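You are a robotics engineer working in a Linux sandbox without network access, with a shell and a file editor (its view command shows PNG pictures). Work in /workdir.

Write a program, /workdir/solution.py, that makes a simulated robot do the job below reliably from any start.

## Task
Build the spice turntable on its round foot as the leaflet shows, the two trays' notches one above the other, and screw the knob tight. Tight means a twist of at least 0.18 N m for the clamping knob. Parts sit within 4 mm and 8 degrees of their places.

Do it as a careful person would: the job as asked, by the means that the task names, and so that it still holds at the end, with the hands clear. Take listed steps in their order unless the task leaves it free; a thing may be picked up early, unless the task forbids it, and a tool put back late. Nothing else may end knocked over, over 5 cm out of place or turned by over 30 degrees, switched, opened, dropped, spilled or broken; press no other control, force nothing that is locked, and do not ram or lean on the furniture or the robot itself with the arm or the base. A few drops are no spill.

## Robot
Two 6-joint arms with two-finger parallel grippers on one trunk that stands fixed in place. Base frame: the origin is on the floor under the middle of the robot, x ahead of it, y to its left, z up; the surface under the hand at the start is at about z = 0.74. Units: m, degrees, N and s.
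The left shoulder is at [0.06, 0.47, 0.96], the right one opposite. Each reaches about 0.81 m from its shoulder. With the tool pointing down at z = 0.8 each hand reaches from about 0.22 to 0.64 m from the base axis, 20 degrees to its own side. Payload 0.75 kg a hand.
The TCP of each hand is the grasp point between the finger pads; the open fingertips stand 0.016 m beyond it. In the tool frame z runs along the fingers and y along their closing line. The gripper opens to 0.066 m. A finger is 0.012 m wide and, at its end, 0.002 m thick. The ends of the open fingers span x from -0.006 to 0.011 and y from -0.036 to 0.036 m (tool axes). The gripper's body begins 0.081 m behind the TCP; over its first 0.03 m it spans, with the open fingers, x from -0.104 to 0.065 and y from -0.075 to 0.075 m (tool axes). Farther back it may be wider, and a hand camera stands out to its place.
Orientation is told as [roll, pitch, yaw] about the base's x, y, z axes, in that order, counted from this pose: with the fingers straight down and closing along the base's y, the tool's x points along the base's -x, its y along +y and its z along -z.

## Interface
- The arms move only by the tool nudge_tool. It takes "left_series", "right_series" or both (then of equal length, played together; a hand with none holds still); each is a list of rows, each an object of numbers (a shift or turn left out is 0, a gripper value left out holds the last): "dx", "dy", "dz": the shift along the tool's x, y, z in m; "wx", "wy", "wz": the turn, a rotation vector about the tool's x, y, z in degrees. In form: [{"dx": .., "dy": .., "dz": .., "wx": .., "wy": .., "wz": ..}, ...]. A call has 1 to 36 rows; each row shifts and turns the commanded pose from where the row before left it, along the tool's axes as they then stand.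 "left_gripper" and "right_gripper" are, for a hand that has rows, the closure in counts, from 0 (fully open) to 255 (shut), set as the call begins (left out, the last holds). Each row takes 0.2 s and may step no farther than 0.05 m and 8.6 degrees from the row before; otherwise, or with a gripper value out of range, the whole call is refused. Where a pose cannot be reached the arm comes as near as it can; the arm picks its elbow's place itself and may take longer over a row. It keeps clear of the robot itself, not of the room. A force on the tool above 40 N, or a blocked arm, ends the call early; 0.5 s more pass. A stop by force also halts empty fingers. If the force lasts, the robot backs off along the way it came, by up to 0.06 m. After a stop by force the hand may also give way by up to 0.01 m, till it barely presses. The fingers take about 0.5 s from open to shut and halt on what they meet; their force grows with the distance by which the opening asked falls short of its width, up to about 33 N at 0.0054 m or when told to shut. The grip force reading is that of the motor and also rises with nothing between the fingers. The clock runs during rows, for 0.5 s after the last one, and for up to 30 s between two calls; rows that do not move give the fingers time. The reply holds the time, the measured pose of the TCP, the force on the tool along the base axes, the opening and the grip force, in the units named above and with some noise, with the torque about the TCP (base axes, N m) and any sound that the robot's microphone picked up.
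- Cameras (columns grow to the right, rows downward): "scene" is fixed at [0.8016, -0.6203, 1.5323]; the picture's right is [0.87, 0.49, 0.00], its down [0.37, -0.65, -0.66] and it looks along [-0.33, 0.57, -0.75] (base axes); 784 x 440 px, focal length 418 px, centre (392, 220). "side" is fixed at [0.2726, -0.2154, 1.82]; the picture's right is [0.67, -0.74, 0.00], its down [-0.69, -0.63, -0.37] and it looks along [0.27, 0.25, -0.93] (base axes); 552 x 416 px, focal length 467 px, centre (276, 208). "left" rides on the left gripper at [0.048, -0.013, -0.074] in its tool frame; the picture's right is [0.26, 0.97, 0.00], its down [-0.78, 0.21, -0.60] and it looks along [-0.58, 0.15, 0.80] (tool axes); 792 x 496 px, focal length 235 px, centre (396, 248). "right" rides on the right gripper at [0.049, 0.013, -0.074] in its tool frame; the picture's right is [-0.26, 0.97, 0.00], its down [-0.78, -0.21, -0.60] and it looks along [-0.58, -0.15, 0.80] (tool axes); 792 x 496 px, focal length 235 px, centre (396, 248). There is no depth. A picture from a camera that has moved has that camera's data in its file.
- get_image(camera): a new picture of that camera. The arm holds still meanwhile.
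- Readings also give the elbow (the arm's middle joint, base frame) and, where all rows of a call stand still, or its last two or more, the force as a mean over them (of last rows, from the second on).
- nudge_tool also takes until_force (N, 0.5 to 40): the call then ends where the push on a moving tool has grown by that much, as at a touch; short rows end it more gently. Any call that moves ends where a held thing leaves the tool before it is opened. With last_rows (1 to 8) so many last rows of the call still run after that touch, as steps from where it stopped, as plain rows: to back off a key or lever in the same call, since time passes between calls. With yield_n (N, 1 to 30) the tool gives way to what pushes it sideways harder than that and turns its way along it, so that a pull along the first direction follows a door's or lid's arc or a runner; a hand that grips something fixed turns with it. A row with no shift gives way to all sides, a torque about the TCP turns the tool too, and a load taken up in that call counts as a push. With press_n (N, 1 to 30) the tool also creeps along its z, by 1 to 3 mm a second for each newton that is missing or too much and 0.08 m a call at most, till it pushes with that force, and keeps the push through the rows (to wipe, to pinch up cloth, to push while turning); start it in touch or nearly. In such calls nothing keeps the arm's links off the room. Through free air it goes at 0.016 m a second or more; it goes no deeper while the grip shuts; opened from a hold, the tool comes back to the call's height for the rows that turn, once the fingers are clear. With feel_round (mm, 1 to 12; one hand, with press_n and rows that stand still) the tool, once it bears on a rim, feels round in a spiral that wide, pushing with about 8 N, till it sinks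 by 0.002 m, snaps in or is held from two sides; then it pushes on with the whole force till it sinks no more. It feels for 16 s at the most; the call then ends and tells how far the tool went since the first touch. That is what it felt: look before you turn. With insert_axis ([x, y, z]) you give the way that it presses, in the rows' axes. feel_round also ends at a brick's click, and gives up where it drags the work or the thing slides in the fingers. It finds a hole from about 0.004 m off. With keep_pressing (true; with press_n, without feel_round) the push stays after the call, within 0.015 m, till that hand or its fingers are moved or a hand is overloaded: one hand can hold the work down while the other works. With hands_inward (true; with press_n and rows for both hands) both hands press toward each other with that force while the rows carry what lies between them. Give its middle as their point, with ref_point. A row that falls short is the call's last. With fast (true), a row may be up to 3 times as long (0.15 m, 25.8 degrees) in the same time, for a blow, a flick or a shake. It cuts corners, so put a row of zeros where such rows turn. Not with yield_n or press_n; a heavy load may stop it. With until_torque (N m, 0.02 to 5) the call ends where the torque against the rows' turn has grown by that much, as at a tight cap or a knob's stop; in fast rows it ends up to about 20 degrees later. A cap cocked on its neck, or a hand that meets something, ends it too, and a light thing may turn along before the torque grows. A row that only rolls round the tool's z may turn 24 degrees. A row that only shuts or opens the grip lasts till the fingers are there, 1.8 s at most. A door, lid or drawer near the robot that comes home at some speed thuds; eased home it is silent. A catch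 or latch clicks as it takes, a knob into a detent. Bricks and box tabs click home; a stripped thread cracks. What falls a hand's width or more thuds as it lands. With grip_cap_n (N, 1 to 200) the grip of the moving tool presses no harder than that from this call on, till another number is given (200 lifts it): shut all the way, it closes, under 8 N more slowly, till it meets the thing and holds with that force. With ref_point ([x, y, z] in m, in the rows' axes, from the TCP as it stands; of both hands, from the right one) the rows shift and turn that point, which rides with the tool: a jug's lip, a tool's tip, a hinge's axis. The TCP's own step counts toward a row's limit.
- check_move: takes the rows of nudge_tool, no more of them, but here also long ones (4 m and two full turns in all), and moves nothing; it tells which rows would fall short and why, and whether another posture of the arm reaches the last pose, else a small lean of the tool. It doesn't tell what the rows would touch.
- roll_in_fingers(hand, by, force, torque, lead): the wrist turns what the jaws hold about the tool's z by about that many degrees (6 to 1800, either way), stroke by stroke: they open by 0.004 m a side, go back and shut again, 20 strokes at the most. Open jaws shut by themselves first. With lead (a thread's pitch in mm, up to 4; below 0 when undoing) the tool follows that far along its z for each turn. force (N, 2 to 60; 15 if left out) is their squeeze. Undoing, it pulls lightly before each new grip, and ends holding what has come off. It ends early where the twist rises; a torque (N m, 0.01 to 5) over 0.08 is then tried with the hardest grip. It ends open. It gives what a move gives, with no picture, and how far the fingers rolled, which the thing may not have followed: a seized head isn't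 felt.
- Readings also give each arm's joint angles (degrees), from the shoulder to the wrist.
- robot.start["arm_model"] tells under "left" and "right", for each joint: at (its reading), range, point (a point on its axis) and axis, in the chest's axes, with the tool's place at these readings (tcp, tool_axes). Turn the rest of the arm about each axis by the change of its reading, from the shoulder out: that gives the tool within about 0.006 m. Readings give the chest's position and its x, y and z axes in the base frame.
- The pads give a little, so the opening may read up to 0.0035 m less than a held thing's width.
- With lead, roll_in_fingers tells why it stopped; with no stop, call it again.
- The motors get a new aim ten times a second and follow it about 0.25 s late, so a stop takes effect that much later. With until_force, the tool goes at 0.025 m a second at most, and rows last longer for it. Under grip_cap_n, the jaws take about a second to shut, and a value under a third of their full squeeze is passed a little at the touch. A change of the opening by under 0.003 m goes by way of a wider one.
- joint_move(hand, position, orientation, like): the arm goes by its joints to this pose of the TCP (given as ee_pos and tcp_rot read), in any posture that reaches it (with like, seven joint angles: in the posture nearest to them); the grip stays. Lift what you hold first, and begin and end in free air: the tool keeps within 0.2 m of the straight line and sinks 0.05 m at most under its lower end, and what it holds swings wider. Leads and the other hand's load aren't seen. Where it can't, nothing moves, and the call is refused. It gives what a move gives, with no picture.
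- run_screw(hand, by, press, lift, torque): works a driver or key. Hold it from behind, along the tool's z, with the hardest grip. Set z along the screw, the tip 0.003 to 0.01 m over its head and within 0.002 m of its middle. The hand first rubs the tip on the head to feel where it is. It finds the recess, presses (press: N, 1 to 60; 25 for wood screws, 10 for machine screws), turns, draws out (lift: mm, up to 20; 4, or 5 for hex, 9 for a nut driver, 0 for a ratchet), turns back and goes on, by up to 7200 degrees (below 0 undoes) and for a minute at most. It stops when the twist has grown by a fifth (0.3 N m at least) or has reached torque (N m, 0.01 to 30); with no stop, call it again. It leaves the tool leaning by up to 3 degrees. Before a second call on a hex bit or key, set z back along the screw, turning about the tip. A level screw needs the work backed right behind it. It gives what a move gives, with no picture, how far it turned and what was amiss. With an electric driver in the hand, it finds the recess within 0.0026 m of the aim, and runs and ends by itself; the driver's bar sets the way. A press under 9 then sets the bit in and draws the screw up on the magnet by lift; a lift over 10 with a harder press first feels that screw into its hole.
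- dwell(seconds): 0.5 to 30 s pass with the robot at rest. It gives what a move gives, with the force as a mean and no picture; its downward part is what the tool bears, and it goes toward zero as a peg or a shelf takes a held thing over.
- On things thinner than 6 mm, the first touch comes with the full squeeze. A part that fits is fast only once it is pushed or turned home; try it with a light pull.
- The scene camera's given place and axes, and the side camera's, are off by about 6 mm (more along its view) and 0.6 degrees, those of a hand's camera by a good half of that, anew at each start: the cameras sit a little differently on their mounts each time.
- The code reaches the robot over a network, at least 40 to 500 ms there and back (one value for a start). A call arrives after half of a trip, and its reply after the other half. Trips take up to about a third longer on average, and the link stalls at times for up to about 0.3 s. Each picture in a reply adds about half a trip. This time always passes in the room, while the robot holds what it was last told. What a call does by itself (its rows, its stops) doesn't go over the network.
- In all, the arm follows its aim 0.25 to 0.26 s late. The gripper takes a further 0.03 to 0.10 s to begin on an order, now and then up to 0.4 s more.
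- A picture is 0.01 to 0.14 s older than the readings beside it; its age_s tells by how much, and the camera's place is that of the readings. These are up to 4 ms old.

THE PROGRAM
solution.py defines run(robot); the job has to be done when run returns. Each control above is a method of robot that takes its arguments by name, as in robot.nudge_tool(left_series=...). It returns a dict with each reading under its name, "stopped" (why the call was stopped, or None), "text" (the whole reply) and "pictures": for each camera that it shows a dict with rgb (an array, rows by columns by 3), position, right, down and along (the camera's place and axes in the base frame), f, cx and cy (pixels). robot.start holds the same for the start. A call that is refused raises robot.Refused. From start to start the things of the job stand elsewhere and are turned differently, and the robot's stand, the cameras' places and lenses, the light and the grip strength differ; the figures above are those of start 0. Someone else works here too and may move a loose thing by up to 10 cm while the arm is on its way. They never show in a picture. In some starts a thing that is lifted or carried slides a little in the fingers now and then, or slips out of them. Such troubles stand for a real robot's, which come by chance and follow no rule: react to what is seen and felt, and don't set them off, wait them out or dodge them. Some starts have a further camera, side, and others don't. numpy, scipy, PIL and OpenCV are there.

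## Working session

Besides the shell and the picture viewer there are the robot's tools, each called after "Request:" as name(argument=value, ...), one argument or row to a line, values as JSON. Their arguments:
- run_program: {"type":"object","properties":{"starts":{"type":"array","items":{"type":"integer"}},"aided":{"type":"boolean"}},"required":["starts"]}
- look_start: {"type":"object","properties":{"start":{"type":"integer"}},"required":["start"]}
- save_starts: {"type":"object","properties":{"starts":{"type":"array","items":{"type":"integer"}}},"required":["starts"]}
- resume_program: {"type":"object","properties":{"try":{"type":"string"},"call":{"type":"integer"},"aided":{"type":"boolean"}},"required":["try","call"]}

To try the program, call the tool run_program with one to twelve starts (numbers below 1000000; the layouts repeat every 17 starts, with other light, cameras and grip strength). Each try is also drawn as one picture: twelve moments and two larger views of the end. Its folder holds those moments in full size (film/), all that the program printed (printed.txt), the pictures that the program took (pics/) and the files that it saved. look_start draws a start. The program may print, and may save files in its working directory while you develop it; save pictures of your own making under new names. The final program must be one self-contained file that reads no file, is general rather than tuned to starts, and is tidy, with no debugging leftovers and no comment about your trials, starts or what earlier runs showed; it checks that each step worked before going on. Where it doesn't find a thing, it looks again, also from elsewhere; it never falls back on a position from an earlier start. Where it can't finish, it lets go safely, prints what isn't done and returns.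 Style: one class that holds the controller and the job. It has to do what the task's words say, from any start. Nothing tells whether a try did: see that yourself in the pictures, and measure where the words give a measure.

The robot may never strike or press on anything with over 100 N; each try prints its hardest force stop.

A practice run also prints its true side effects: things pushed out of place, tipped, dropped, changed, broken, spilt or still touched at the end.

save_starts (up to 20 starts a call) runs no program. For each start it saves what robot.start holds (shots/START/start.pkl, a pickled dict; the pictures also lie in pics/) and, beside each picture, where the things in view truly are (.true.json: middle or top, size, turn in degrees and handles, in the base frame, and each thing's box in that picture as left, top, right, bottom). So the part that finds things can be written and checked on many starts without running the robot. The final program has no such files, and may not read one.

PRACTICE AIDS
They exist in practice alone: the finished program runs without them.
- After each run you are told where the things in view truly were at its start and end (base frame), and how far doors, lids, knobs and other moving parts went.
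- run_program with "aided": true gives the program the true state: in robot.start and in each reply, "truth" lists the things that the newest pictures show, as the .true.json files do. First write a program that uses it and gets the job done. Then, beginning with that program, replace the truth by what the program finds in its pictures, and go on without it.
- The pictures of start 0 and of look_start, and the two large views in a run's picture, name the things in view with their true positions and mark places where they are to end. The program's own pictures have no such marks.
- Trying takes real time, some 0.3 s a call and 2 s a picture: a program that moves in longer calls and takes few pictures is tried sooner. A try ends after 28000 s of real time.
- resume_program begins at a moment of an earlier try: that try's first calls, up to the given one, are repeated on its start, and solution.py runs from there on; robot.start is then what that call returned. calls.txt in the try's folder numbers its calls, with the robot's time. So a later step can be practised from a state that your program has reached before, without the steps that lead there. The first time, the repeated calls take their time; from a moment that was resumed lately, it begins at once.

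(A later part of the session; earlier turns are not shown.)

```bash
cd /workdir && cat src/60_handling.py
```

```text
    # ------------------------------------------------------------ planning a transfer

    def room(self, arm, poses, opening, thing):
        """How near the empty hand, at each of the poses, comes to anything but the thing."""
        postures = self.solve(arm, poses.reshape(-1, 4, 4))
        return self.gaps(self.arm_balls(arm, postures, opening), [thing], 0.015).min(1).reshape(poses.shape[:-2])

    def ways_to_take(self, arm, thing, opening, most_lean=np.pi, spare=False):
        """The grasps by which an arm can take a thing, as grasps_of gives them, or the one it has."""
        if arm.held is thing:
            return inverse(self.in_hand(arm))[None], inverse(self.in_hand(arm))[None], np.zeros(1)
        grasps, holds, costs = grasps_of(thing.kind, arm.side, spare)
        approach = self.pose(thing) @ grasps @ shift(np.outer([0, -0.015, -0.04], Z))[:, None]
        costs = costs + strain(self.solve(arm, approach)).mean(0)
        usable = np.isfinite(costs) & (np.abs(grasps[:, 2, 2]) > np.cos(most_lean))
        if arm.held or self.other(arm).held is thing or not usable.any():
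            return None
        costs[usable] += self.crowding(self.room(arm, approach[:, usable], opening, thing).min(0))
        usable &= np.isfinite(costs)
        return (grasps[usable], holds[usable], costs[usable]) if usable.any() else None

    def plan_transfer(self, thing, goals, goal_costs=0.0, entry=0.0, drop=0.0, limit=np.inf, arms=None):
        """The easiest arm, grasp and goal for setting a thing down from an entry height, or None.

        The thing may be let go above its goal by up to the drop, where it slides the rest of the way.
        """
        best, opening = None, min(PARTS[thing.kind].width * MM + 0.009, OPEN)
        heights = np.unique(np.r_[np.arange(0, drop + MM, 0.01), np.linspace(drop, entry + 0.015, 3)])
        letting_go = heights <= drop + MM
        for arm in sorted(arms or self.arms, key=lambda arm: -arm.side * self.pose(thing)[1, 3]):
            ways = self.ways_to_take(arm, thing, opening)
            if ways is None:
                continue
            grasps, holds, costs = ways
            totals, tools = costs[:, None] + goal_costs + np.zeros(len(goals)), goals @ holds[:, None]
            if thing.kind == "foot":
                # What is slid over the table is best pushed by the flat of a finger.
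                totals += 4 * (1 - (tools[..., :3, 1] @ unit((goals[0] - self.pose(thing))[:3, 3])) ** 2)
            ends = inverse(arm.shoulder) @ shift(np.outer(heights[[0, -1]], Z))[:, None, None] @ tools
            hopes = totals + strain(joints_for(ends)).mean(0)
            order = np.argsort(hopes, axis=None)[:1600]
            for first in range(0, len(order), 40):
                grasp, goal = np.unravel_index(order[first:first + 40], totals.shape)
                if hopes[grasp[0], goal[0]] + 0.3 >= limit:
                    break
                way = shift(np.outer(heights, Z))[:, None] @ tools[grasp, goal]
                rooms = np.minimum.accumulate(self.room(arm, way, opening, thing)[::-1])[::-1]
                leaving = way[letting_go] @ shift(np.outer([-0.015, -0.035], Z))[:, None, None]
                rooms = np.minimum(rooms[letting_go], self.room(arm, leaving, opening, thing).min(0))
                cost = (totals[grasp, goal] + strain(self.solve(arm, way)).max(0)
                        + self.crowding(rooms) + heights[letting_go, None] / 0.025)
                level, k = np.unravel_index(cost.argmin(), cost.shape)
                if cost[level, k] < limit:
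                    limit = cost[level, k]
                    best = Record(cost=limit, arm=arm, thing=thing, grasp=grasps[grasp[k]],
                                  hold=holds[grasp[k]], goal=goals[goal[k]], drop=heights[level])
        return best

    @staticmethod
    def crowding(rooms):
        return np.where(rooms > 1.2 * MM, 1.5 * np.exp(-np.abs(rooms) / (4 * MM)), np.inf)

    # ------------------------------------------------------------ taking up and setting down

    def best_opening(self, arm, tool, width):
        """The opening that leaves the fingers most room round a thing of some width."""
        openings = np.minimum(width + np.array([0.022, 0.016, 0.012, 0.009, 0.006]), OPEN)
        postures = self.solve(arm, tool @ shift(np.outer([0, -0.015], Z)))
        rooms = [self.gaps(self.arm_balls(arm, postures, opening)).min() for opening in openings]
        return openings[np.argmax(np.minimum(rooms, 6 * MM) + 0.03 * openings)]

    def close_on(self, plan, spare=False):
        """Goes to a thing by sight and shuts the fingers on it."""
        arm, thing = plan.arm, plan.thing
        width = (SPARE_GRIPS if spare else PARTS)[thing.kind].width * MM
        opening = self.best_opening(arm, self.pose(thing) @ plan.grasp, width)
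        if self.other(arm).held is not thing:
            self.make_way(self.other(arm), self.pose(thing)[:3, 3])
        self.grip(arm, max(opening, 0.045))
        self.travel(arm, self.posture_near(arm, self.pose(thing) @ plan.grasp @ shift(-0.04 * Z)))
        for back in (0.03, 0):
            if not self.sees(arm, thing):
                thing.misses += 3
                raise RuntimeError(f"the {thing.kind} is not where it was")
            if not back and opening < 0.045:
                self.grip(arm, opening)
            self.settle(arm, self.pose(thing) @ plan.grasp @ shift(-0.03 * Z), PINCH, 1.5 * MM, 3)
        self.settle(arm, self.pose(thing) @ plan.grasp, PINCH, 0.9 * MM, 4)
        if spare:
            self.glide(arm, shift(-3 * MM * Z) @ self.pose(thing) @ plan.grasp, free=False)
        self.grip(arm, 0)
        if abs(arm.width - width + 1.2 * MM) > 2.8 * MM:
            self.grip(arm, opening)
            raise RuntimeError(f"the fingers missed the {thing.kind}")

    def take_hold(self, plan, spare=False):
        arm, thing = plan.arm, plan.thing
        self.close_on(plan, spare)
        arm.held, arm.least_width = thing, 0.7 * arm.width - 0.6 * MM
        self.fade(arm.pinch, 0, GRIP_PLAY)
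        self.assume(thing, arm.pinch, self.pose(thing) @ plan.grasp @ inverse(plan.hold), doubt(0.3, 0.1, 0.1, 0.1))

    def pick(self, plan, spare=False):
        if plan.arm.held is not plan.thing:
            self.take_hold(plan, spare)
            if not self.lift(plan.arm):
                raise RuntimeError(f"the {plan.thing.kind} is not seen in the hand")

    def lift(self, arm):
        """Raises the load clear of what it stands on or is threaded on. Tells whether it then shows in the hand."""
        bottom, height = carry(self.pose(arm.hand), self.lowest_point(arm)), 0.03
        for thing in self.built("foot", "bearing", "pole"):
            top = carry(self.pose(thing), thing.shape.height * Z)
            if norm((top - bottom)[:2]) < 0.025:
                height = max(height, top[2] + 0.012 - bottom[2])
        inward = unit((arm.shoulder - self.pose(arm.hand))[:3, 3] * (1, 1, 0))
        tools = shift(height * Z + np.outer([0, 0.008, 0.02], inward)) @ self.pose(arm.hand)
        self.glide(arm, tools[np.argmin(np.minimum(strain(self.solve(arm, tools)), 9) + [0, 0.4, 0.8])], 0.008)
        return self.sees(arm, arm.held)

    def make_way(self, arm, spot):
        """Takes an idle hand to where it watches the stack, or farther off if the work is at a spot near there."""
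        postures = [self.overhead(arm)]
        for foot, (x, y, z) in product(self.built("foot"), ((0.08, 0.24, 0.31), (0, 0.23, 0.29), (0.09, 0.21, 0.22), (0, 0.23, 0.22))):
            place = self.pose(foot)[:3, 3] + (x, y * arm.side, z)
            if (place - spot)[1] * arm.side > 0.19:
                heading = turn(Z, np.arctan2(-y * arm.side, -x))
                postures.append(self.solve(arm, shift(place) @ heading @ turn(Y, -30 * DEG) @ POINTING_DOWN))
        postures = np.array(postures[::-1])
        usable = np.isfinite(strain(postures)) & (self.clearance(arm, postures) > 0.027)
        posture = postures[usable.argmax() if usable.any() else -1]
        if np.abs(posture - arm.joints).max() > 4 * DEG:
            self.travel(arm, posture)
        self.open_wide(arm)

    def open_wide(self, arm):
        if not arm.held and arm.width < 0.06:
            self.grip(arm, OPEN)

    def posture_near(self, arm, tool):
        """A posture a little above and behind a pose, as far off as the arm reaches well."""
        inward = unit((arm.shoulder - tool)[:3, 3] * (1, 1, 0))
        poses = np.array([shift(up * Z + back * inward) @ tool for up, back in ((0.03, 0.01), (0.02, 0.025), (0.01, 0.01), (0, 0))])
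        postures = self.solve(arm, poses)
        return postures[np.argmin(strain(postures) + 0.5 * np.arange(4) + 4 * self.crowding(self.clearance(arm, postures) / 2))]

    def tool_for(self, arm, pose):
        """Where the tool has to be for its load to be at a pose."""
        return pose @ inverse(self.in_hand(arm))

    def line_up(self, arm, anchor, place, within):
        """Brings the load to a place given in the anchor's axes, by sight."""
        for attempt in range(4):
            # Without a tray, little shows how the stack is turned.
            views = self.watch(afresh=attempt == 0 and not self.built("tray"))
            if not self.shows([arm.held], views) or not self.shows(self.built(*PARTS), views):
                raise RuntimeError(f"the {arm.held.kind} is not seen over the stack")
            tool, point = self.tool_for(arm, self.pose(anchor) @ place), self.lowest_point(arm)
            near = norm(carry(tool - self.pose(arm.hand), point)) < 6 * MM
            if self.settle(arm, tool, point, within if near else 2 * within) and near:
                return

    def let_go(self, arm, anchor, pose, deviations):
        self.assume(arm.held, anchor, pose, deviations)
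        arm.held = None
        self.back_off(arm)

    def back_off(self, arm):
        self.grip(arm, self.best_opening(arm, self.pose(arm.hand), arm.width + MM))
        way = self.pose(arm.hand) @ shift(np.outer([-0.035, -0.027, -0.02, -0.012, 0], Z))
        self.glide(arm, way[np.isfinite(strain(self.solve(arm, way))).argmax()])

    def plan_aside(self, thing):
        """The easiest way to stand a part upright on a bare spot of the table within easy reach, or None."""
        spots = np.array(list(product((0.28, 0.31, 0.34), np.outer((-1, 1), np.arange(0.23, 0.5, 0.03)).flat, [TABLE])))
        rooms = np.min([distance(other.shape, carry(inverse(self.pose(other)), spots + 0.01 * Z))
                        for other in self.things if other.known and other is not thing], 0) - thing.shape.breadth
        costs = 3 * self.crowding(rooms / 6) + np.abs(np.abs(spots[:, 1]) - 0.25 - thing.shape.height) * 3
        best = np.concatenate([np.argsort(costs + 99 * (spots[:, 1] * side < 0))[:3] for side in (1, -1)])
        goals = np.concatenate(shift(spots[best])[:, None] @ turn(Z, np.arange(12) * 30 * DEG))
        if PARTS[thing.kind].flips:
            goals = np.r_[goals, goals @ alike(thing.kind)[-1]]
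        return self.plan_transfer(thing, goals, np.resize(np.repeat(costs[best], 12), len(goals)))

    def put_aside(self, plan):
        arm, thing = plan.arm, plan.thing
        self.pick(plan)
        self.travel(arm, self.posture_near(arm, self.tool_for(arm, shift(0.015 * Z) @ plan.goal)))
        self.sees(arm, thing)
        self.settle(arm, self.tool_for(arm, shift(0.008 * Z) @ plan.goal), self.lowest_point(arm), 2 * MM, 3)
        self.guide(arm, (plan.goal, -3 * Z, 5))
        self.relax(arm)
        pose = shift((self.pose(thing) - plan.goal)[:3, 3] * (1, 1, 0)) @ plan.goal
        self.let_go(arm, None, pose, TABLE_PLAY)
        thing.misses += 3 * (not self.sees(arm, thing))

    def plan_clearing(self, thing):
        """The easiest way to put a part's nearest neighbour aside, or None."""
        others = [other for other in self.all_of(*SMALL[1:]) if other.known and not other.built and other is not thing]
        gaps = [norm((self.pose(other) - self.pose(thing))[:2, 3]) for other in others]
        return self.plan_aside(others[np.argmin(gaps)]) if min(gaps, default=1) < 0.12 else None

    def plan_hand_over(self, thing):
        return cheapest(self.plan_meeting(arm, thing) for arm in self.arms if thing.kind in SPARE_GRIPS)

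    def plan_meeting(self, giver, thing):
        """The easiest two grasps and meeting place for passing a fallen part to the other hand, or None."""
        taker, widths = self.other(giver), [grips[thing.kind].width for grips in (SPARE_GRIPS, PARTS)]
        ways = [self.ways_to_take(giver, thing, (widths[0] + 9) * MM, spare=True), grasps_of(thing.kind, taker.side, False)]
        if ways[0] is None:
            return None
        places = shift(self.random.uniform((0.35, -0.12, 0.88), (0.55, 0.12, 1.1), (2500, 3)))
        places = places @ turn(Rotation.random(len(places), self.random).as_rotvec())
        sides = []
        for arm, width, (grasps, _, costs), count in zip((giver, taker), widths, ways, (16, 48)):
            best = np.argsort(costs + self.random.uniform(0, 0.7, len(costs)))[:count]
            strains = strain(joints_for(inverse(arm.shoulder) @ places @ grasps[best, None]))
            balls = hand_balls(arm.side, width + 16)
            sides.append(Record(arm=arm, opening=(width + 16) * MM, grasps=grasps[best], costs=costs[best, None] + 2 * strains,
                                centres=carry(grasps[best], balls[:, :3]), radii=balls[:, 3] * 1.5))
        give, take = sides
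        apart = [[np.min(norm(mine[:, None] - theirs, axis=2) - give.radii[:, None] - take.radii)
                  for theirs in take.centres] for mine in give.centres]
        costs = give.costs[:, None] + take.costs + self.crowding(np.array(apart) - 7 * MM)[..., None] + 3 * places[:, 2, 3]
        for *grasps, place in zip(*np.unravel_index(np.argsort(costs, axis=None)[:3000:5], costs.shape)):
            give.grasp, take.grasp = give.grasps[grasps[0]], take.grasps[grasps[1]]
            tools = [places[place] @ side.grasp @ shift(np.outer([0, -0.05], Z)) for side in sides]
            if all(self.room(side.arm, tool, side.opening, thing).min() > 0.014
                   and strain(self.solve(side.arm, tool)).max() < 1.2 for side, tool in zip(sides, tools)):
                give.thing, give.hold, take.thing, take.hold = thing, give.grasp, thing, take.grasp
                return Record(cost=costs[(*grasps, place)], give=give, take=take, place=places[place])
        return None

    def hand_over(self, plan):
        """Takes up a fallen part and passes it to the other hand the right way up."""
        giver = plan.give.arm
        self.pick(plan.give, spare=True)
        self.travel(plan.take.arm, self.overhead(plan.take.arm))
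        self.travel(giver, self.solve(giver, self.tool_for(giver, plan.place)))
        self.relax(giver)
        self.take_hold(plan.take)
        giver.held = None
        self.back_off(giver)
        self.make_way(giver, plan.place[:3, 3])
        self.sees(plan.take.arm, plan.take.thing)

    def plan_nudge(self, thing):
        """The easiest arm and stroke for pushing a part into the open with shut fingers, or None."""
        points, plans = carry(self.pose(thing), thing.shape.points), []
        middle = np.minimum(points.mean(0), points.min(0) + (1, 1, 0.007))
        for arm, heading, lean in product(self.arms, range(0, 360, 30), (0, 30, 60)):
            way = carry(turn(Z, heading * DEG), X)
            steps = np.outer(np.linspace(0, 0.07, 8), way)
            start = middle + (np.min((points - middle) @ way) - 0.018) * way
            tools = shift(steps) @ self.over(arm, start) @ turn(Y, -lean * DEG) @ shift(-PINCH - 4 * MM * Z)
            raised = shift(3 * MM * Z) @ tools
            cost = strain(self.solve(arm, tools)).max() + self.random.uniform(0, 1.5)
            if np.isfinite(cost) and not any(each.held for each in self.arms):
                swept = np.concatenate(points + steps[1:6, None] + 3 * MM * Z)
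                cost += self.crowding(min(self.room(arm, raised, 0, thing).min(), self.room(arm, raised[0], 0, None)))
                cost += 30 * np.mean(self.gaps(np.pad(swept, ((0, 0), (0, 1))), [thing]) < 0)
                cost -= 1.5 * way @ unit((0.36, 0.25 * arm.side, middle[2]) - middle)
                plans.append(Record(cost=cost, arm=arm, thing=thing, ends=inverse(self.pose(thing)) @ tools[[0, -1]]))
        return cheapest(plans)

    def nudge(self, plan):
        arm, thing = plan.arm, plan.thing
        self.make_way(self.other(arm), self.pose(thing)[:3, 3])
        self.travel(arm, self.posture_near(arm, shift(0.04 * Z) @ self.pose(thing) @ plan.ends[0]))
        if self.sees(arm, thing):
            start, end = self.pose(thing) @ plan.ends
            stroke = (end - start)[:3, 3] * (1, 1, 0)
            self.grip(arm, 0)
            self.settle(arm, shift(0.025 * Z) @ start, PINCH, 1.5 * MM, 3)
            self.glide(arm, start, free=False)
            self.glide(arm, shift(stroke) @ start, 5 * MM, free=False)
            self.glide(arm, shift(0.04 * Z - 0.1 * stroke) @ self.pose(arm.hand))
        self.forget(thing)

    def drag(self, arm, goal):
        """Slides the load over the table, the command leading by as much as it takes to move it."""
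        start, lead = self.pose(arm.held), np.zeros(3)
        way = (goal - start)[:3, 3]
        for pose in [*between(start, goal, int(norm(way) / 0.015) + 2)[1:], goal]:
            self.guide(arm, (shift(lead) @ pose, 5 * unit(way) + 3 * Z, 4))
            lead += 0.4 * np.clip((pose - self.pose(arm.held))[:3, 3], -0.02, 0.02) * (1, 1, 0)
        self.relax(arm)

    def lowest_point(self, arm):
        """The middle of the load's lower end, in the tool's axes."""
        return carry(self.in_hand(arm), arm.held.shape.height * Z * (tilt_of(self.pose(arm.held)) > np.pi / 2))

    def guide(self, arm, *stages):
        """Leads the load through stages in touch with the work. Each is a pose, a push and a number of rows."""
        tools, pushes = [self.pose(arm.hand)], [arm.push]
        for pose, push, rows in stages:
            tools.extend(between(tools[-1], self.tool_for(arm, pose), rows + 1)[1:])
            pushes.extend(np.linspace(pushes[-1], push, rows + 1)[1:])
        path = self.solve(arm, np.array(tools))
        path += arm.joints - path[0]
        self.drive(arm, (path + give(path, self.lowest_point(arm), np.array(pushes)))[1:], free=False)
        arm.push = pushes[-1]
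```

```bash
cd /workdir && cat src/70_stack.py src/80_job.py
```

```text
    # ------------------------------------------------------------ turning the stack

    def built(self, *kinds):
        """The parts of some kinds that are in their places, from the bottom up."""
        return sorted((thing for thing in self.all_of(*kinds) if thing.built), key=lambda thing: self.pose(thing)[2, 3])

    def plan_spin(self, angle):
        """The easiest arm and grasp for turning the stack on its bearing, or None."""
        plans, axis = [], upright(self.pose(*self.built("pole")))
        for arm, thing in product(self.arms, self.built("pole") + self.built("support", "tray", "tube", "collar")[-1:]):
            ways = self.ways_to_take(arm, thing, PARTS[thing.kind].width * MM + 0.009, 22 * DEG)
            if ways:
                grasps, holds, costs = ways
                turns = axis @ turn(Z, np.linspace(0, angle, 9))[:, None] @ inverse(axis)
                postures = self.solve(arm, turns @ self.pose(thing) @ holds)
                costs = 0.5 * costs + strain(postures).max(0)
                costs[np.abs(np.diff(postures, axis=0)).max((0, 2)) > 1.2] = np.inf
                k = costs.argmin()
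                plans.append(Record(cost=costs[k], arm=arm, thing=thing, grasp=grasps[k]))
        return cheapest(plans)

    def spin(self, plan, angle):
        arm, (pole,) = plan.arm, self.built("pole")
        self.close_on(plan)
        axis = upright(self.pose(pole))
        turns = axis @ turn(Z, np.linspace(0, angle, int(abs(angle) / (6 * DEG)) + 2)) @ inverse(axis)
        path = self.solve(arm, turns @ self.pose(arm.hand))
        self.drive(arm, path[1:] + arm.joints - path[0], free=False)
        self.assume(pole, pole.parent, turns[-1] @ axis, doubt(0.3, 0.2, 1, 8))
        self.back_off(arm)
        self.watch()

    def turn_to_suit(self, planner, easy):
        """A planner's plan. Where that is not easy, the stack is first turned to a better heading."""
        plan = planner(np.inf)
        for pole in self.built("pole") * 2:
            limit, step, choice = plan.cost - 1 if plan else np.inf, pole.step, None
            for angle in np.array([40, -40, 80, -80, 120, -120, 160, -160]) * DEG:
                if limit > easy - 1:
                    pole.step = step @ turn(Z, angle)
                    option, pole.step = planner(limit), step
                    grasp = option and self.plan_spin(angle)
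                    if grasp:
                        limit, choice = option.cost, (grasp, angle)
            if not choice:
                break
            self.spin(*choice)
            plan = planner(np.inf)
        return plan

    # ------------------------------------------------------------ the foot

    def in_the_way(self, plan):
        """The things that the foot or the hand would meet on the way to a site, or that the trays would cover."""
        way = between(self.pose(plan.thing), plan.goal, 20)
        tools = np.r_[way @ plan.grasp, way[[0, -1]] @ plan.grasp @ shift(-0.04 * Z)]
        hand = np.concatenate(self.arm_balls(plan.arm, self.solve(plan.arm, tools), OPEN))
        rim = np.concatenate(carry(way, np.r_[circle(70, 8), circle(35, 8, 12)] * MM))
        balls, result = np.r_[hand, np.c_[rim, np.zeros(len(rim))]], []
        for thing in self.things:
            if thing.known and not thing.parent and thing is not plan.thing:
                pose, small = self.pose(thing), thing.kind in SMALL
                gap = np.min(distance(thing.shape, carry(inverse(pose), balls[:, :3])) - balls[:, 3])
                keep_off = (0.085 if thing.kind in ("bearing", "pole") else 0.115) + thing.shape.breadth
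                if gap < 0.01 * small or small and norm((pose - plan.goal)[:2, 3]) < keep_off:
                    result.append(thing)
        return result

    def plan_site(self, foot):
        """The arm, grasp and site for the foot that need least clearing."""
        small, plans = [thing for thing in self.all_of(*SMALL) if thing.known], []
        turns, knob = np.arange(-3, 4) * 15 * DEG, self.pose(*self.all_of("knob"))
        for site, gone in product(SITES, (small, [thing for thing in small if thing.kind != "pole"])):
            for thing in gone:
                thing.known = False
            options = [self.plan_transfer(foot, site @ turn(Z, yaw_of(self.pose(foot)) + turns), 3 * np.abs(turns), arms=[arm])
                       for arm in self.arms]
            for thing in gone:
                thing.known = True
            for plan in filter(None, options):
                plan.clear = self.in_the_way(plan)
                plan.cost += 20 * abs(site[1, 3]) + 2 * (site[1, 3] * knob[1, 3] < 0)
                plan.cost += sum(2 + 10 * thing.shape.height if thing.kind in SMALL else 30 for thing in plan.clear)
                plans.append(plan)
        return cheapest(plans)

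    def bring_foot(self):
        """Clears the way, and slides the foot, which is too heavy to lift, to where both hands can build."""
        for _ in range(8):
            foot, = self.located("foot")
            plan = self.plan_site(foot)
            if plan is None:
                raise RuntimeError("the foot is out of reach")
            clear = sorted((thing for thing in plan.clear if thing.kind in SMALL), key=lambda thing: -thing.shape.height)
            aside = next(filter(None, map(self.plan_aside, clear)), None)
            if aside is None:
                break
            self.put_aside(aside)
        self.take_hold(plan)
        self.drag(plan.arm, plan.goal)
        self.release_foot(plan.arm)
        if not self.sees(plan.arm, foot) or norm((self.pose(foot) - plan.goal)[:2, 3]) > 0.015:
            raise RuntimeError("the foot has not come to its site")
        foot.built = True

    def release_foot(self, arm):
        self.sees(arm, arm.held)
        pose = upright(self.pose(arm.held))
        pose[2, 3] = TABLE
        self.let_go(arm, None, pose, doubt(3, 0.2, 0.1, 0.1))

    # ------------------------------------------------------------ putting parts in

    def bring_over(self, arm, anchor, place, within):
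        self.make_way(self.other(arm), self.pose(anchor)[:3, 3])
        self.travel(arm, self.posture_near(arm, self.tool_for(arm, shift(0.007 * Z) @ self.pose(anchor) @ place)))
        self.line_up(arm, anchor, place, within)

    def ease_in(self, arm, anchor, seat, entry, radius):
        """Sets the load into a round hole: tipped, its low edge finds the wall, then it is righted."""
        inward = unit((arm.shoulder - self.pose(anchor))[:3, 3] * (1, 1, 0))

        def at(back, height, tip):
            goal = self.pose(anchor) @ seat
            pivot = shift(carry(goal @ inverse(self.in_hand(arm)), self.lowest_point(arm)))
            return shift(height * Z - back * inward) @ pivot @ turn(np.cross(Z, inward), tip) @ inverse(pivot) @ goal

        tip, back, aside = 8 * DEG, 2.8 * MM, 135 * radius * inward
        self.bring_over(arm, anchor, inverse(self.pose(anchor)) @ at(back, entry + radius * tip + 4 * MM, tip), 0.9 * MM)
        self.guide(arm, (at(back, entry, tip), -2 * Z, 4), (at(0, entry, tip), aside - 2 * Z, 3),
                   (at(0, entry - MM, tip), aside - 2 * Z, 2), (at(0, entry - 3 * MM, 0), 0.7 * aside - 3 * Z, 5),
                   (at(0, entry - 0.01, 0), -Z, 3))
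        self.check_depth(arm, at(0, max(entry - 6 * MM, entry / 2), 0))
        self.guide(arm, (at(0, 0, 0), -3 * Z, int(entry / 0.004)), (at(0, 0, 0), -10 * Z, 3))

    def thread(self, arm, pole, seat, entry, drop):
        """Leads the load down the square pole, wiggling it over the pole's shoulder."""
        def at(height, wiggle=0):
            return self.pose(pole) @ shift(max(height, 0) * Z) @ turn(Z, wiggle * DEG) @ seat

        self.bring_over(arm, pole, shift((entry + 0.005) * Z) @ seat, MM)
        self.guide(arm, (at(entry - 0.016), 0 * Z, 5), (at(entry - 0.022, 3), -Z, 3),
                   (at(entry - 0.026, -3), -Z, 3), (at(entry - 0.035), -Z, 3))
        self.check_depth(arm, at(max(entry - 0.028, 5 * MM)))
        self.guide(arm, (at(drop + 0.005), -Z, int((entry - drop) / 0.008)), (at(drop), -2 * Z, 3))

    def slot_in(self, arm, tray, seat):
        """Slides a divider down between the tray's guides."""
        self.bring_over(arm, tray, shift(0.026 * Z) @ seat, MM)
        self.line_up(arm, tray, shift(0.014 * Z) @ seat, 0.8 * MM)
        goal = self.pose(tray) @ seat
        self.guide(arm, (shift(0.006 * Z) @ goal, -Z, 4), (goal, -3 * Z, 3))

    def start_thread(self, arm, pole, seat):
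        """Sets the knob on the stud and turns it till the thread has it."""
        seats = seat @ alike("knob")
        poses = shift(0.02 * Z) @ self.pose(pole) @ seats @ turn(Z, -np.arange(0, 201, 10) * DEG)[:, None]
        strains = np.maximum.accumulate(strain(self.solve(arm, self.tool_for(arm, poses))))
        seat = seats[np.argmin(np.minimum(strains, 3).mean(0) + strains[0])]
        self.bring_over(arm, pole, shift(0.01 * Z) @ seat, 0.7 * MM)
        self.guide(arm, (self.pose(pole) @ shift(MM * Z) @ seat, -3 * Z, 6))
        poses = self.pose(arm.held) @ turn(Z, -np.arange(0, 201, 5) * DEG)
        reached = np.isfinite(np.cumsum(strain(self.solve(arm, shift(0.02 * Z) @ self.tool_for(arm, poses)))))
        self.guide(arm, *[(pose, -3 * Z, 1) for pose in poses[:max(reached.sum(), 1)]])

    def check_depth(self, arm, pose):
        """Raises unless the load has come down as far as a pose, and not beside it."""
        miss = carry(self.pose(arm.hand) - self.tool_for(arm, pose), self.lowest_point(arm))
        if miss[2] > 0 or norm(miss[:2]) > 6 * MM:
            raise RuntimeError(f"the {arm.held.kind} has not gone in")

    def goals(self, step, anchor):
        """The poses in which a step's part is in its place."""
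        ways = alike({"pole": "foot", "tray": "pole"}.get(step.kind, step.kind))
        if step.kind == "tray" and self.built("tray"):
            heading = yaw_of(inverse(self.pose(anchor)) @ self.pose(*self.built("tray")))
            ways = turn(Z, [heading - wrap(heading, np.pi / 2)])
        return self.pose(anchor) @ step.seat @ ways

    def plan_step(self, step, anchor, limit):
        goals = self.goals(step, anchor)
        costs = 0.5 * np.abs(wrap(yaw_of(goals) - 45 * DEG)) * (step.name == "lower tray")
        return cheapest(self.plan_transfer(thing, goals, costs, step.entry, step.drop, limit) for thing in self.loose(step.kind))

    def plan_remedy(self, planner, kind, limit):
        return cheapest(plan for plan in map(planner, self.loose(kind)) if plan and plan.cost < limit)

    def prepare(self, step, anchor):
        """A plan for a step. A part that lies awkwardly is first stood up, handed over, or got into the open."""
        remedies = [(self.plan_aside, self.put_aside), (self.plan_hand_over, self.hand_over),
                    (self.plan_nudge, self.nudge), (self.plan_clearing, self.put_aside)]
        broad = step.kind in ("tray", "divider")
        for attempt in range(6):
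            self.located(step.kind)
            plan = self.turn_to_suit(partial(self.plan_step, step, anchor), 4 if broad else 50)
            if plan and (plan.cost < 6 or broad or attempt):
                return plan
            for planner, remedy in remedies[:1 if plan else None]:
                way = self.turn_to_suit(partial(self.plan_remedy, planner, step.kind), 50)
                if way:
                    remedy(way)
                    break
            if not plan and not way:
                break
        raise RuntimeError(f"there is no way to take the {step.name}")

    def insert(self, step, anchor, plan, seat):
        """Brings the load into its place, and makes sure of that while still holding it."""
        arm = plan.arm
        if step.anchor == "foot":
            self.ease_in(arm, anchor, seat, step.entry, 0.022 if step.kind == "bearing" else 0.01)
        elif step.anchor == "tray":
            self.slot_in(arm, anchor, seat)
        elif step.kind == "knob":
            self.start_thread(arm, anchor, seat)
        else:
            self.thread(arm, anchor, seat, step.entry, plan.drop)
        self.guide(arm, (self.pose(plan.thing), max(arm.push[2], -4) * Z, 2))
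        self.watch()
        self.check_depth(arm, shift((plan.drop + 3 * MM + min(step.entry / 8, 7 * MM)) * Z) @ self.pose(anchor) @ seat)

    def sits(self, step, anchor):
        """Tells whether a part has been seen in a step's place, and counts it as built in if so."""
        for thing in self.all_of(step.kind):
            goals = self.goals(step, anchor)
            errors = inverse(goals) @ self.pose(thing)
            k = norm(to_twist(errors)[:, 3:], axis=1).argmin()
            middle = thing.shape.middle
            if (thing.known and not thing.built and all(thing is not arm.held for arm in self.arms)
                    and norm(errors[k, :3, 3] if step.kind == "pole" else carry(errors[k], middle) - middle) < 3 * MM
                    and tilt_of(errors[k]) < 7 * DEG and abs(yaw_of(errors[k])) < 30 * DEG):
                self.assume(thing, anchor, self.pose(thing) if step.kind == "pole" else goals[k], SEAT_PLAY)
                thing.built = True
                return True
        return False

    def install(self, step):
        """Does one step of the leaflet, and sees that the part sits."""
        anchor = self.built(step.anchor)[-1]
        self.located(step.kind)
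        if self.sits(step, anchor):
            return
        if not self.built("tray") and norm((SITES - self.pose(*self.built("foot")))[:, :2, 3], axis=1).min() > 0.025:
            self.bring_foot()
        plan = self.prepare(step, anchor)
        arm, thing, seat = plan.arm, plan.thing, inverse(self.pose(anchor)) @ plan.goal
        self.pick(plan)
        try:
            self.insert(step, anchor, plan, seat)
        except RuntimeError:
            # What slips out right over its place may well land in it.
            if arm.width > arm.least_width or norm((self.pose(thing) - plan.goal)[:2, 3]) > 0.02:
                raise
        self.let_go(arm, anchor, self.pose(anchor) @ seat, doubt(0.8, 2.5 + 0.2 * plan.drop / MM, 1.5, 3))
        if not self.sees(arm, thing):
            self.forget(thing)
        if not self.sits(step, anchor):
            thing.dropped = True
            raise RuntimeError(f"the {step.name} is not seen in its place")

    # ------------------------------------------------------------ tightening

    def plan_brace(self, limit):
        """Which hand stops the upper tray with shut fingers in its notch, and how, while the other turns the knob."""
        tray, plans = self.pose(self.built("tray")[-1]), []
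        aside, radius, lean = np.array(list(product((0, -10), (0.085, 0.075), (70, 60)))).T
        stops = (shift(np.outer(radius, X) + (0, -0.024, 0.01)) @ turn(Z, aside * DEG) @ turn(Y, lean * DEG)
                 @ POINTING_DOWN @ shift(-PINCH))
        for arm in self.arms:
            postures = self.solve(arm, tray @ stops)
            balls = self.arm_balls(arm, postures, 0)
            local = carry(inverse(tray), balls[..., :3])
            swept = (np.maximum(norm(local[..., :2], axis=2) - 0.115, 0.139 - local[..., 2]) - balls[..., 3]).min(1)
            costs = (strain(postures) + strain(self.solve(arm, tray @ stops @ shift(-0.05 * Z))) / 2
                     + self.crowding(self.gaps(balls).min(1) / 2) + self.crowding(swept / 3)
                     + strain(self.solve(self.other(arm), self.over(self.other(arm), carry(tray, 0.1 * Z)))))
            plans.append(Record(cost=costs.min(), arm=arm, stop=stops[costs.argmin()]))
        return cheapest(plan for plan in plans if plan.cost < limit)

    @staticmethod
    def over(arm, point, roll=0.0):
        """The tool pointing straight down at a point, with the wrist rolled from its middle."""
        ahead = point - arm.shoulder[:3, 3]
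        return shift(point) @ turn(Z, np.arctan2(ahead[1], ahead[0]) - roll) @ POINTING_DOWN

    def height_on_pole(self, thing):
        return (inverse(self.pose(thing.parent)) @ self.pose(thing))[2, 3]

    def centre_on(self, arm, knob):
        """Brings the open fingers round the knob, by sight."""
        self.assume(knob, knob.parent, self.pose(knob.parent) @ shift(self.height_on_pole(knob) * Z), doubt(0.3, 2, 0.6, 0))
        if not self.shows([knob], self.watch()):
            raise RuntimeError("the knob is not seen on the pole")
        tool = shift(carry(self.pose(knob), 0.022 * Z)) @ turn(Z, yaw_of(self.pose(arm.hand) @ POINTING_DOWN)) @ POINTING_DOWN
        tool = tool @ shift(-MM * X)
        if (self.pose(arm.hand) - tool)[2, 3] > 0.015:
            self.settle(arm, shift(0.025 * Z) @ tool, within=1.2 * MM, tries=3)
        self.settle(arm, tool, within=1.2 * MM, tries=3)
        self.relax(arm)

    def stroke(self, arm, knob):
        """Turns the knob as far as the wrist goes or till it is tight. Returns the highest twist felt."""
        self.roll(arm, -160 * DEG - arm.joints[5])
        self.centre_on(arm, knob)
        self.roll(arm, 10 * DEG)
        idle, twists = arm.twist, [0.0]
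        self.grip(arm, 0)
        while arm.joints[5] < 145 * DEG and abs(arm.width - 0.0407) < 1.5 * MM and twists[-1] < FIRM_TWIST:
            self.roll(arm, min((50 if twists[-1] < 0.07 else 18) * DEG, 155 * DEG - arm.joints[5]))
            twists.append(arm.twist - idle)
        self.note_stroke(arm, idle, twists)
        self.grip(arm, 0.056)
        return max(twists)

    def note_stroke(self, arm, idle, twists):
        pass

    def tighten(self):
        (knob,), tray, plan = self.built("knob"), self.built("tray")[-1], self.plan_brace(np.inf)
        if plan is None:
            raise RuntimeError("no hand reaches the notch")
        brace, arm = plan.arm, self.other(plan.arm)
        self.make_way(brace, self.pose(knob)[:3, 3])
        self.grip(arm, 0.056)
        self.travel(arm, self.solve(arm, self.over(arm, carry(self.pose(knob), 0.055 * Z))))
        self.grip(brace, 0)
        self.travel(brace, self.solve(brace, self.pose(tray) @ plan.stop @ shift(-0.05 * Z)))
        self.watch()
        self.settle(brace, self.pose(tray) @ plan.stop, PINCH, 1.5 * MM, 3)
        self.relax(brace)
        for _ in range(14):
            twist = self.stroke(arm, knob)
            if twist >= TIGHT_TWIST and self.height_on_pole(knob) < KNOB_HOME + 4 * MM:
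                break
        else:
            raise RuntimeError("the knob does not get tight")
        self.glide(brace, self.pose(brace.hand) @ shift((0, -0.004, -0.06)))
        self.make_way(brace, self.pose(knob)[:3, 3])
        self.back_off(arm)

    def straighten(self):
        """Stands the pole upright in the play of its bearing."""
        (foot, knob), arm = self.built("foot", "knob"), min(self.arms, key=lambda arm: abs(self.pose(arm.hand)[1, 3]))
        for _ in range(5):
            self.watch()
            lean = (self.pose(knob) - self.pose(foot))[:3, 3] * (1, 1, 0)
            self.note_lean(lean)
            if norm(lean) < 2 * MM:
                return
            self.grip(arm, 0.056)
            self.travel(arm, self.solve(arm, self.over(arm, carry(self.pose(knob), 0.055 * Z))))
            self.centre_on(arm, knob)
            self.grip(arm, 0.038)
            for _ in range(3):
                self.watch()
                self.glide(arm, shift((self.pose(foot) - self.pose(knob))[:3, 3] * (1, 1, 0)) @ self.pose(arm.hand), 2 * MM)
            self.back_off(arm)
        raise RuntimeError("the pole leans")

    def note_lean(self, lean):
        pass

    # ------------------------------------------------------------ the job

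    def located(self, kind):
        """The parts of a kind whose places are known. What has gone from its place is first looked for."""
        gone = [thing for thing in self.all_of(*PARTS)
                if thing.misses >= 3 and thing not in self.stack() + [arm.held for arm in self.arms]]
        for thing in gone:
            self.forget(thing)
        if gone or self.missing(kind, "foot"):
            self.search()
        if self.missing("foot") or self.missing(kind) and not self.loose(kind):
            raise RuntimeError(f"a {self.missing(kind, 'foot')[0].kind} is not found")
        return [thing for thing in self.all_of(kind) if thing.known]

    def loose(self, kind):
        """The parts of a kind that may be built in next: one that has been dropped goes first."""
        things = [thing for thing in self.all_of(kind) if thing.known and not thing.built]
        return [thing for thing in things if thing.dropped] or things

    def calibrate(self):
        """Raises the hands over everything on the table, and finds how their cameras sit."""
        for arm in self.arms:
            self.glide(arm, shift(max(1.05 - self.pose(arm.hand)[2, 3], 0) * Z) @ self.pose(arm.hand))
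        for arm in self.arms:
            for x, y in ((0.34, 0.4), (0.3, 0.3), (0.45, 0.35), (0.28, 0.45)):
                self.travel(arm, self.overhead(arm, x, y))
                if self.find_mount(arm, self.take_view(arm.name)):
                    break
            else:
                raise RuntimeError(f"the {arm.name} camera does not show its fingers")

    def recover(self):
        """Gets both hands free of the work after a trouble, keeping what they still hold."""
        for arm in sorted(self.arms, key=lambda arm: not arm.held):
            if arm.held and arm.width < arm.least_width:
                self.forget(arm.held)
                arm.held.dropped, arm.held = True, None
            self.relax(arm)
        for arm in sorted(self.arms, key=lambda arm: bool(arm.held)):
            if not arm.held:
                if self.clearance(arm, arm.joints[None])[0] < 0.02:
                    self.back_off(arm)
            elif arm.held.kind == "foot":
                self.release_foot(arm)
            elif not self.lift(arm):
                self.empty(arm)

    def empty(self, arm):
        """Sets the load down, or lets it go low over the table where it cannot be stood up."""
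        thing, plan = arm.held, self.plan_aside(arm.held)
        if plan:
            self.put_aside(plan)
        else:
            postures = self.solve(arm, np.array([self.over(arm, (x, y * arm.side, TABLE + z)) for z, x, y
                                                 in product(np.arange(0.03, 0.3, 0.015), (0.3, 0.36), np.arange(0.2, 0.5, 0.05))]))
            self.travel(arm, postures[np.argmax(np.isfinite(strain(postures)) & (self.clearance(arm, postures) > 0.008))])
            self.let_go(arm, None, self.pose(thing), GRIP_PLAY)
            self.forget(thing)

    def persist(self, action):
        """Does an action, and again after a trouble. Tells whether it worked."""
        for attempt in range(7):
            try:
                if attempt:
                    self.recover()
                action()
                return True
            except (RuntimeError, self.robot.Refused) as trouble:
                self.note_trouble(trouble)
        return False

    def note_trouble(self, trouble):
        print("Trouble:", trouble)

    def withdraw(self):
        """Sets down what is still held, and takes both hands away."""
        for arm in self.arms:
            if arm.held:
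                self.empty(arm)
        for arm in self.arms:
            self.travel(arm, self.overhead(arm))

    def run(self):
        work = [("calibration", self.calibrate), ("foot", self.bring_foot)]
        work += [(step.name, partial(self.install, step)) for step in STEPS]
        work.insert(-1, ("turning the notch to a hand", partial(self.turn_to_suit, self.plan_brace, 2)))
        work += [("tightening the knob", self.tighten), ("straightening the pole", self.straighten)]
        while work and self.persist(work[0][1]):
            self.note_done(work.pop(0)[0])
        if work:
            print("Not done:", ", ".join(name for name, _ in work))
            self.persist(self.recover)
        if not self.persist(self.withdraw):
            print("Not done: taking the hands away")

    def note_done(self, name):
        pass


def run(robot):
    TurntableBuilder(robot).run()
```

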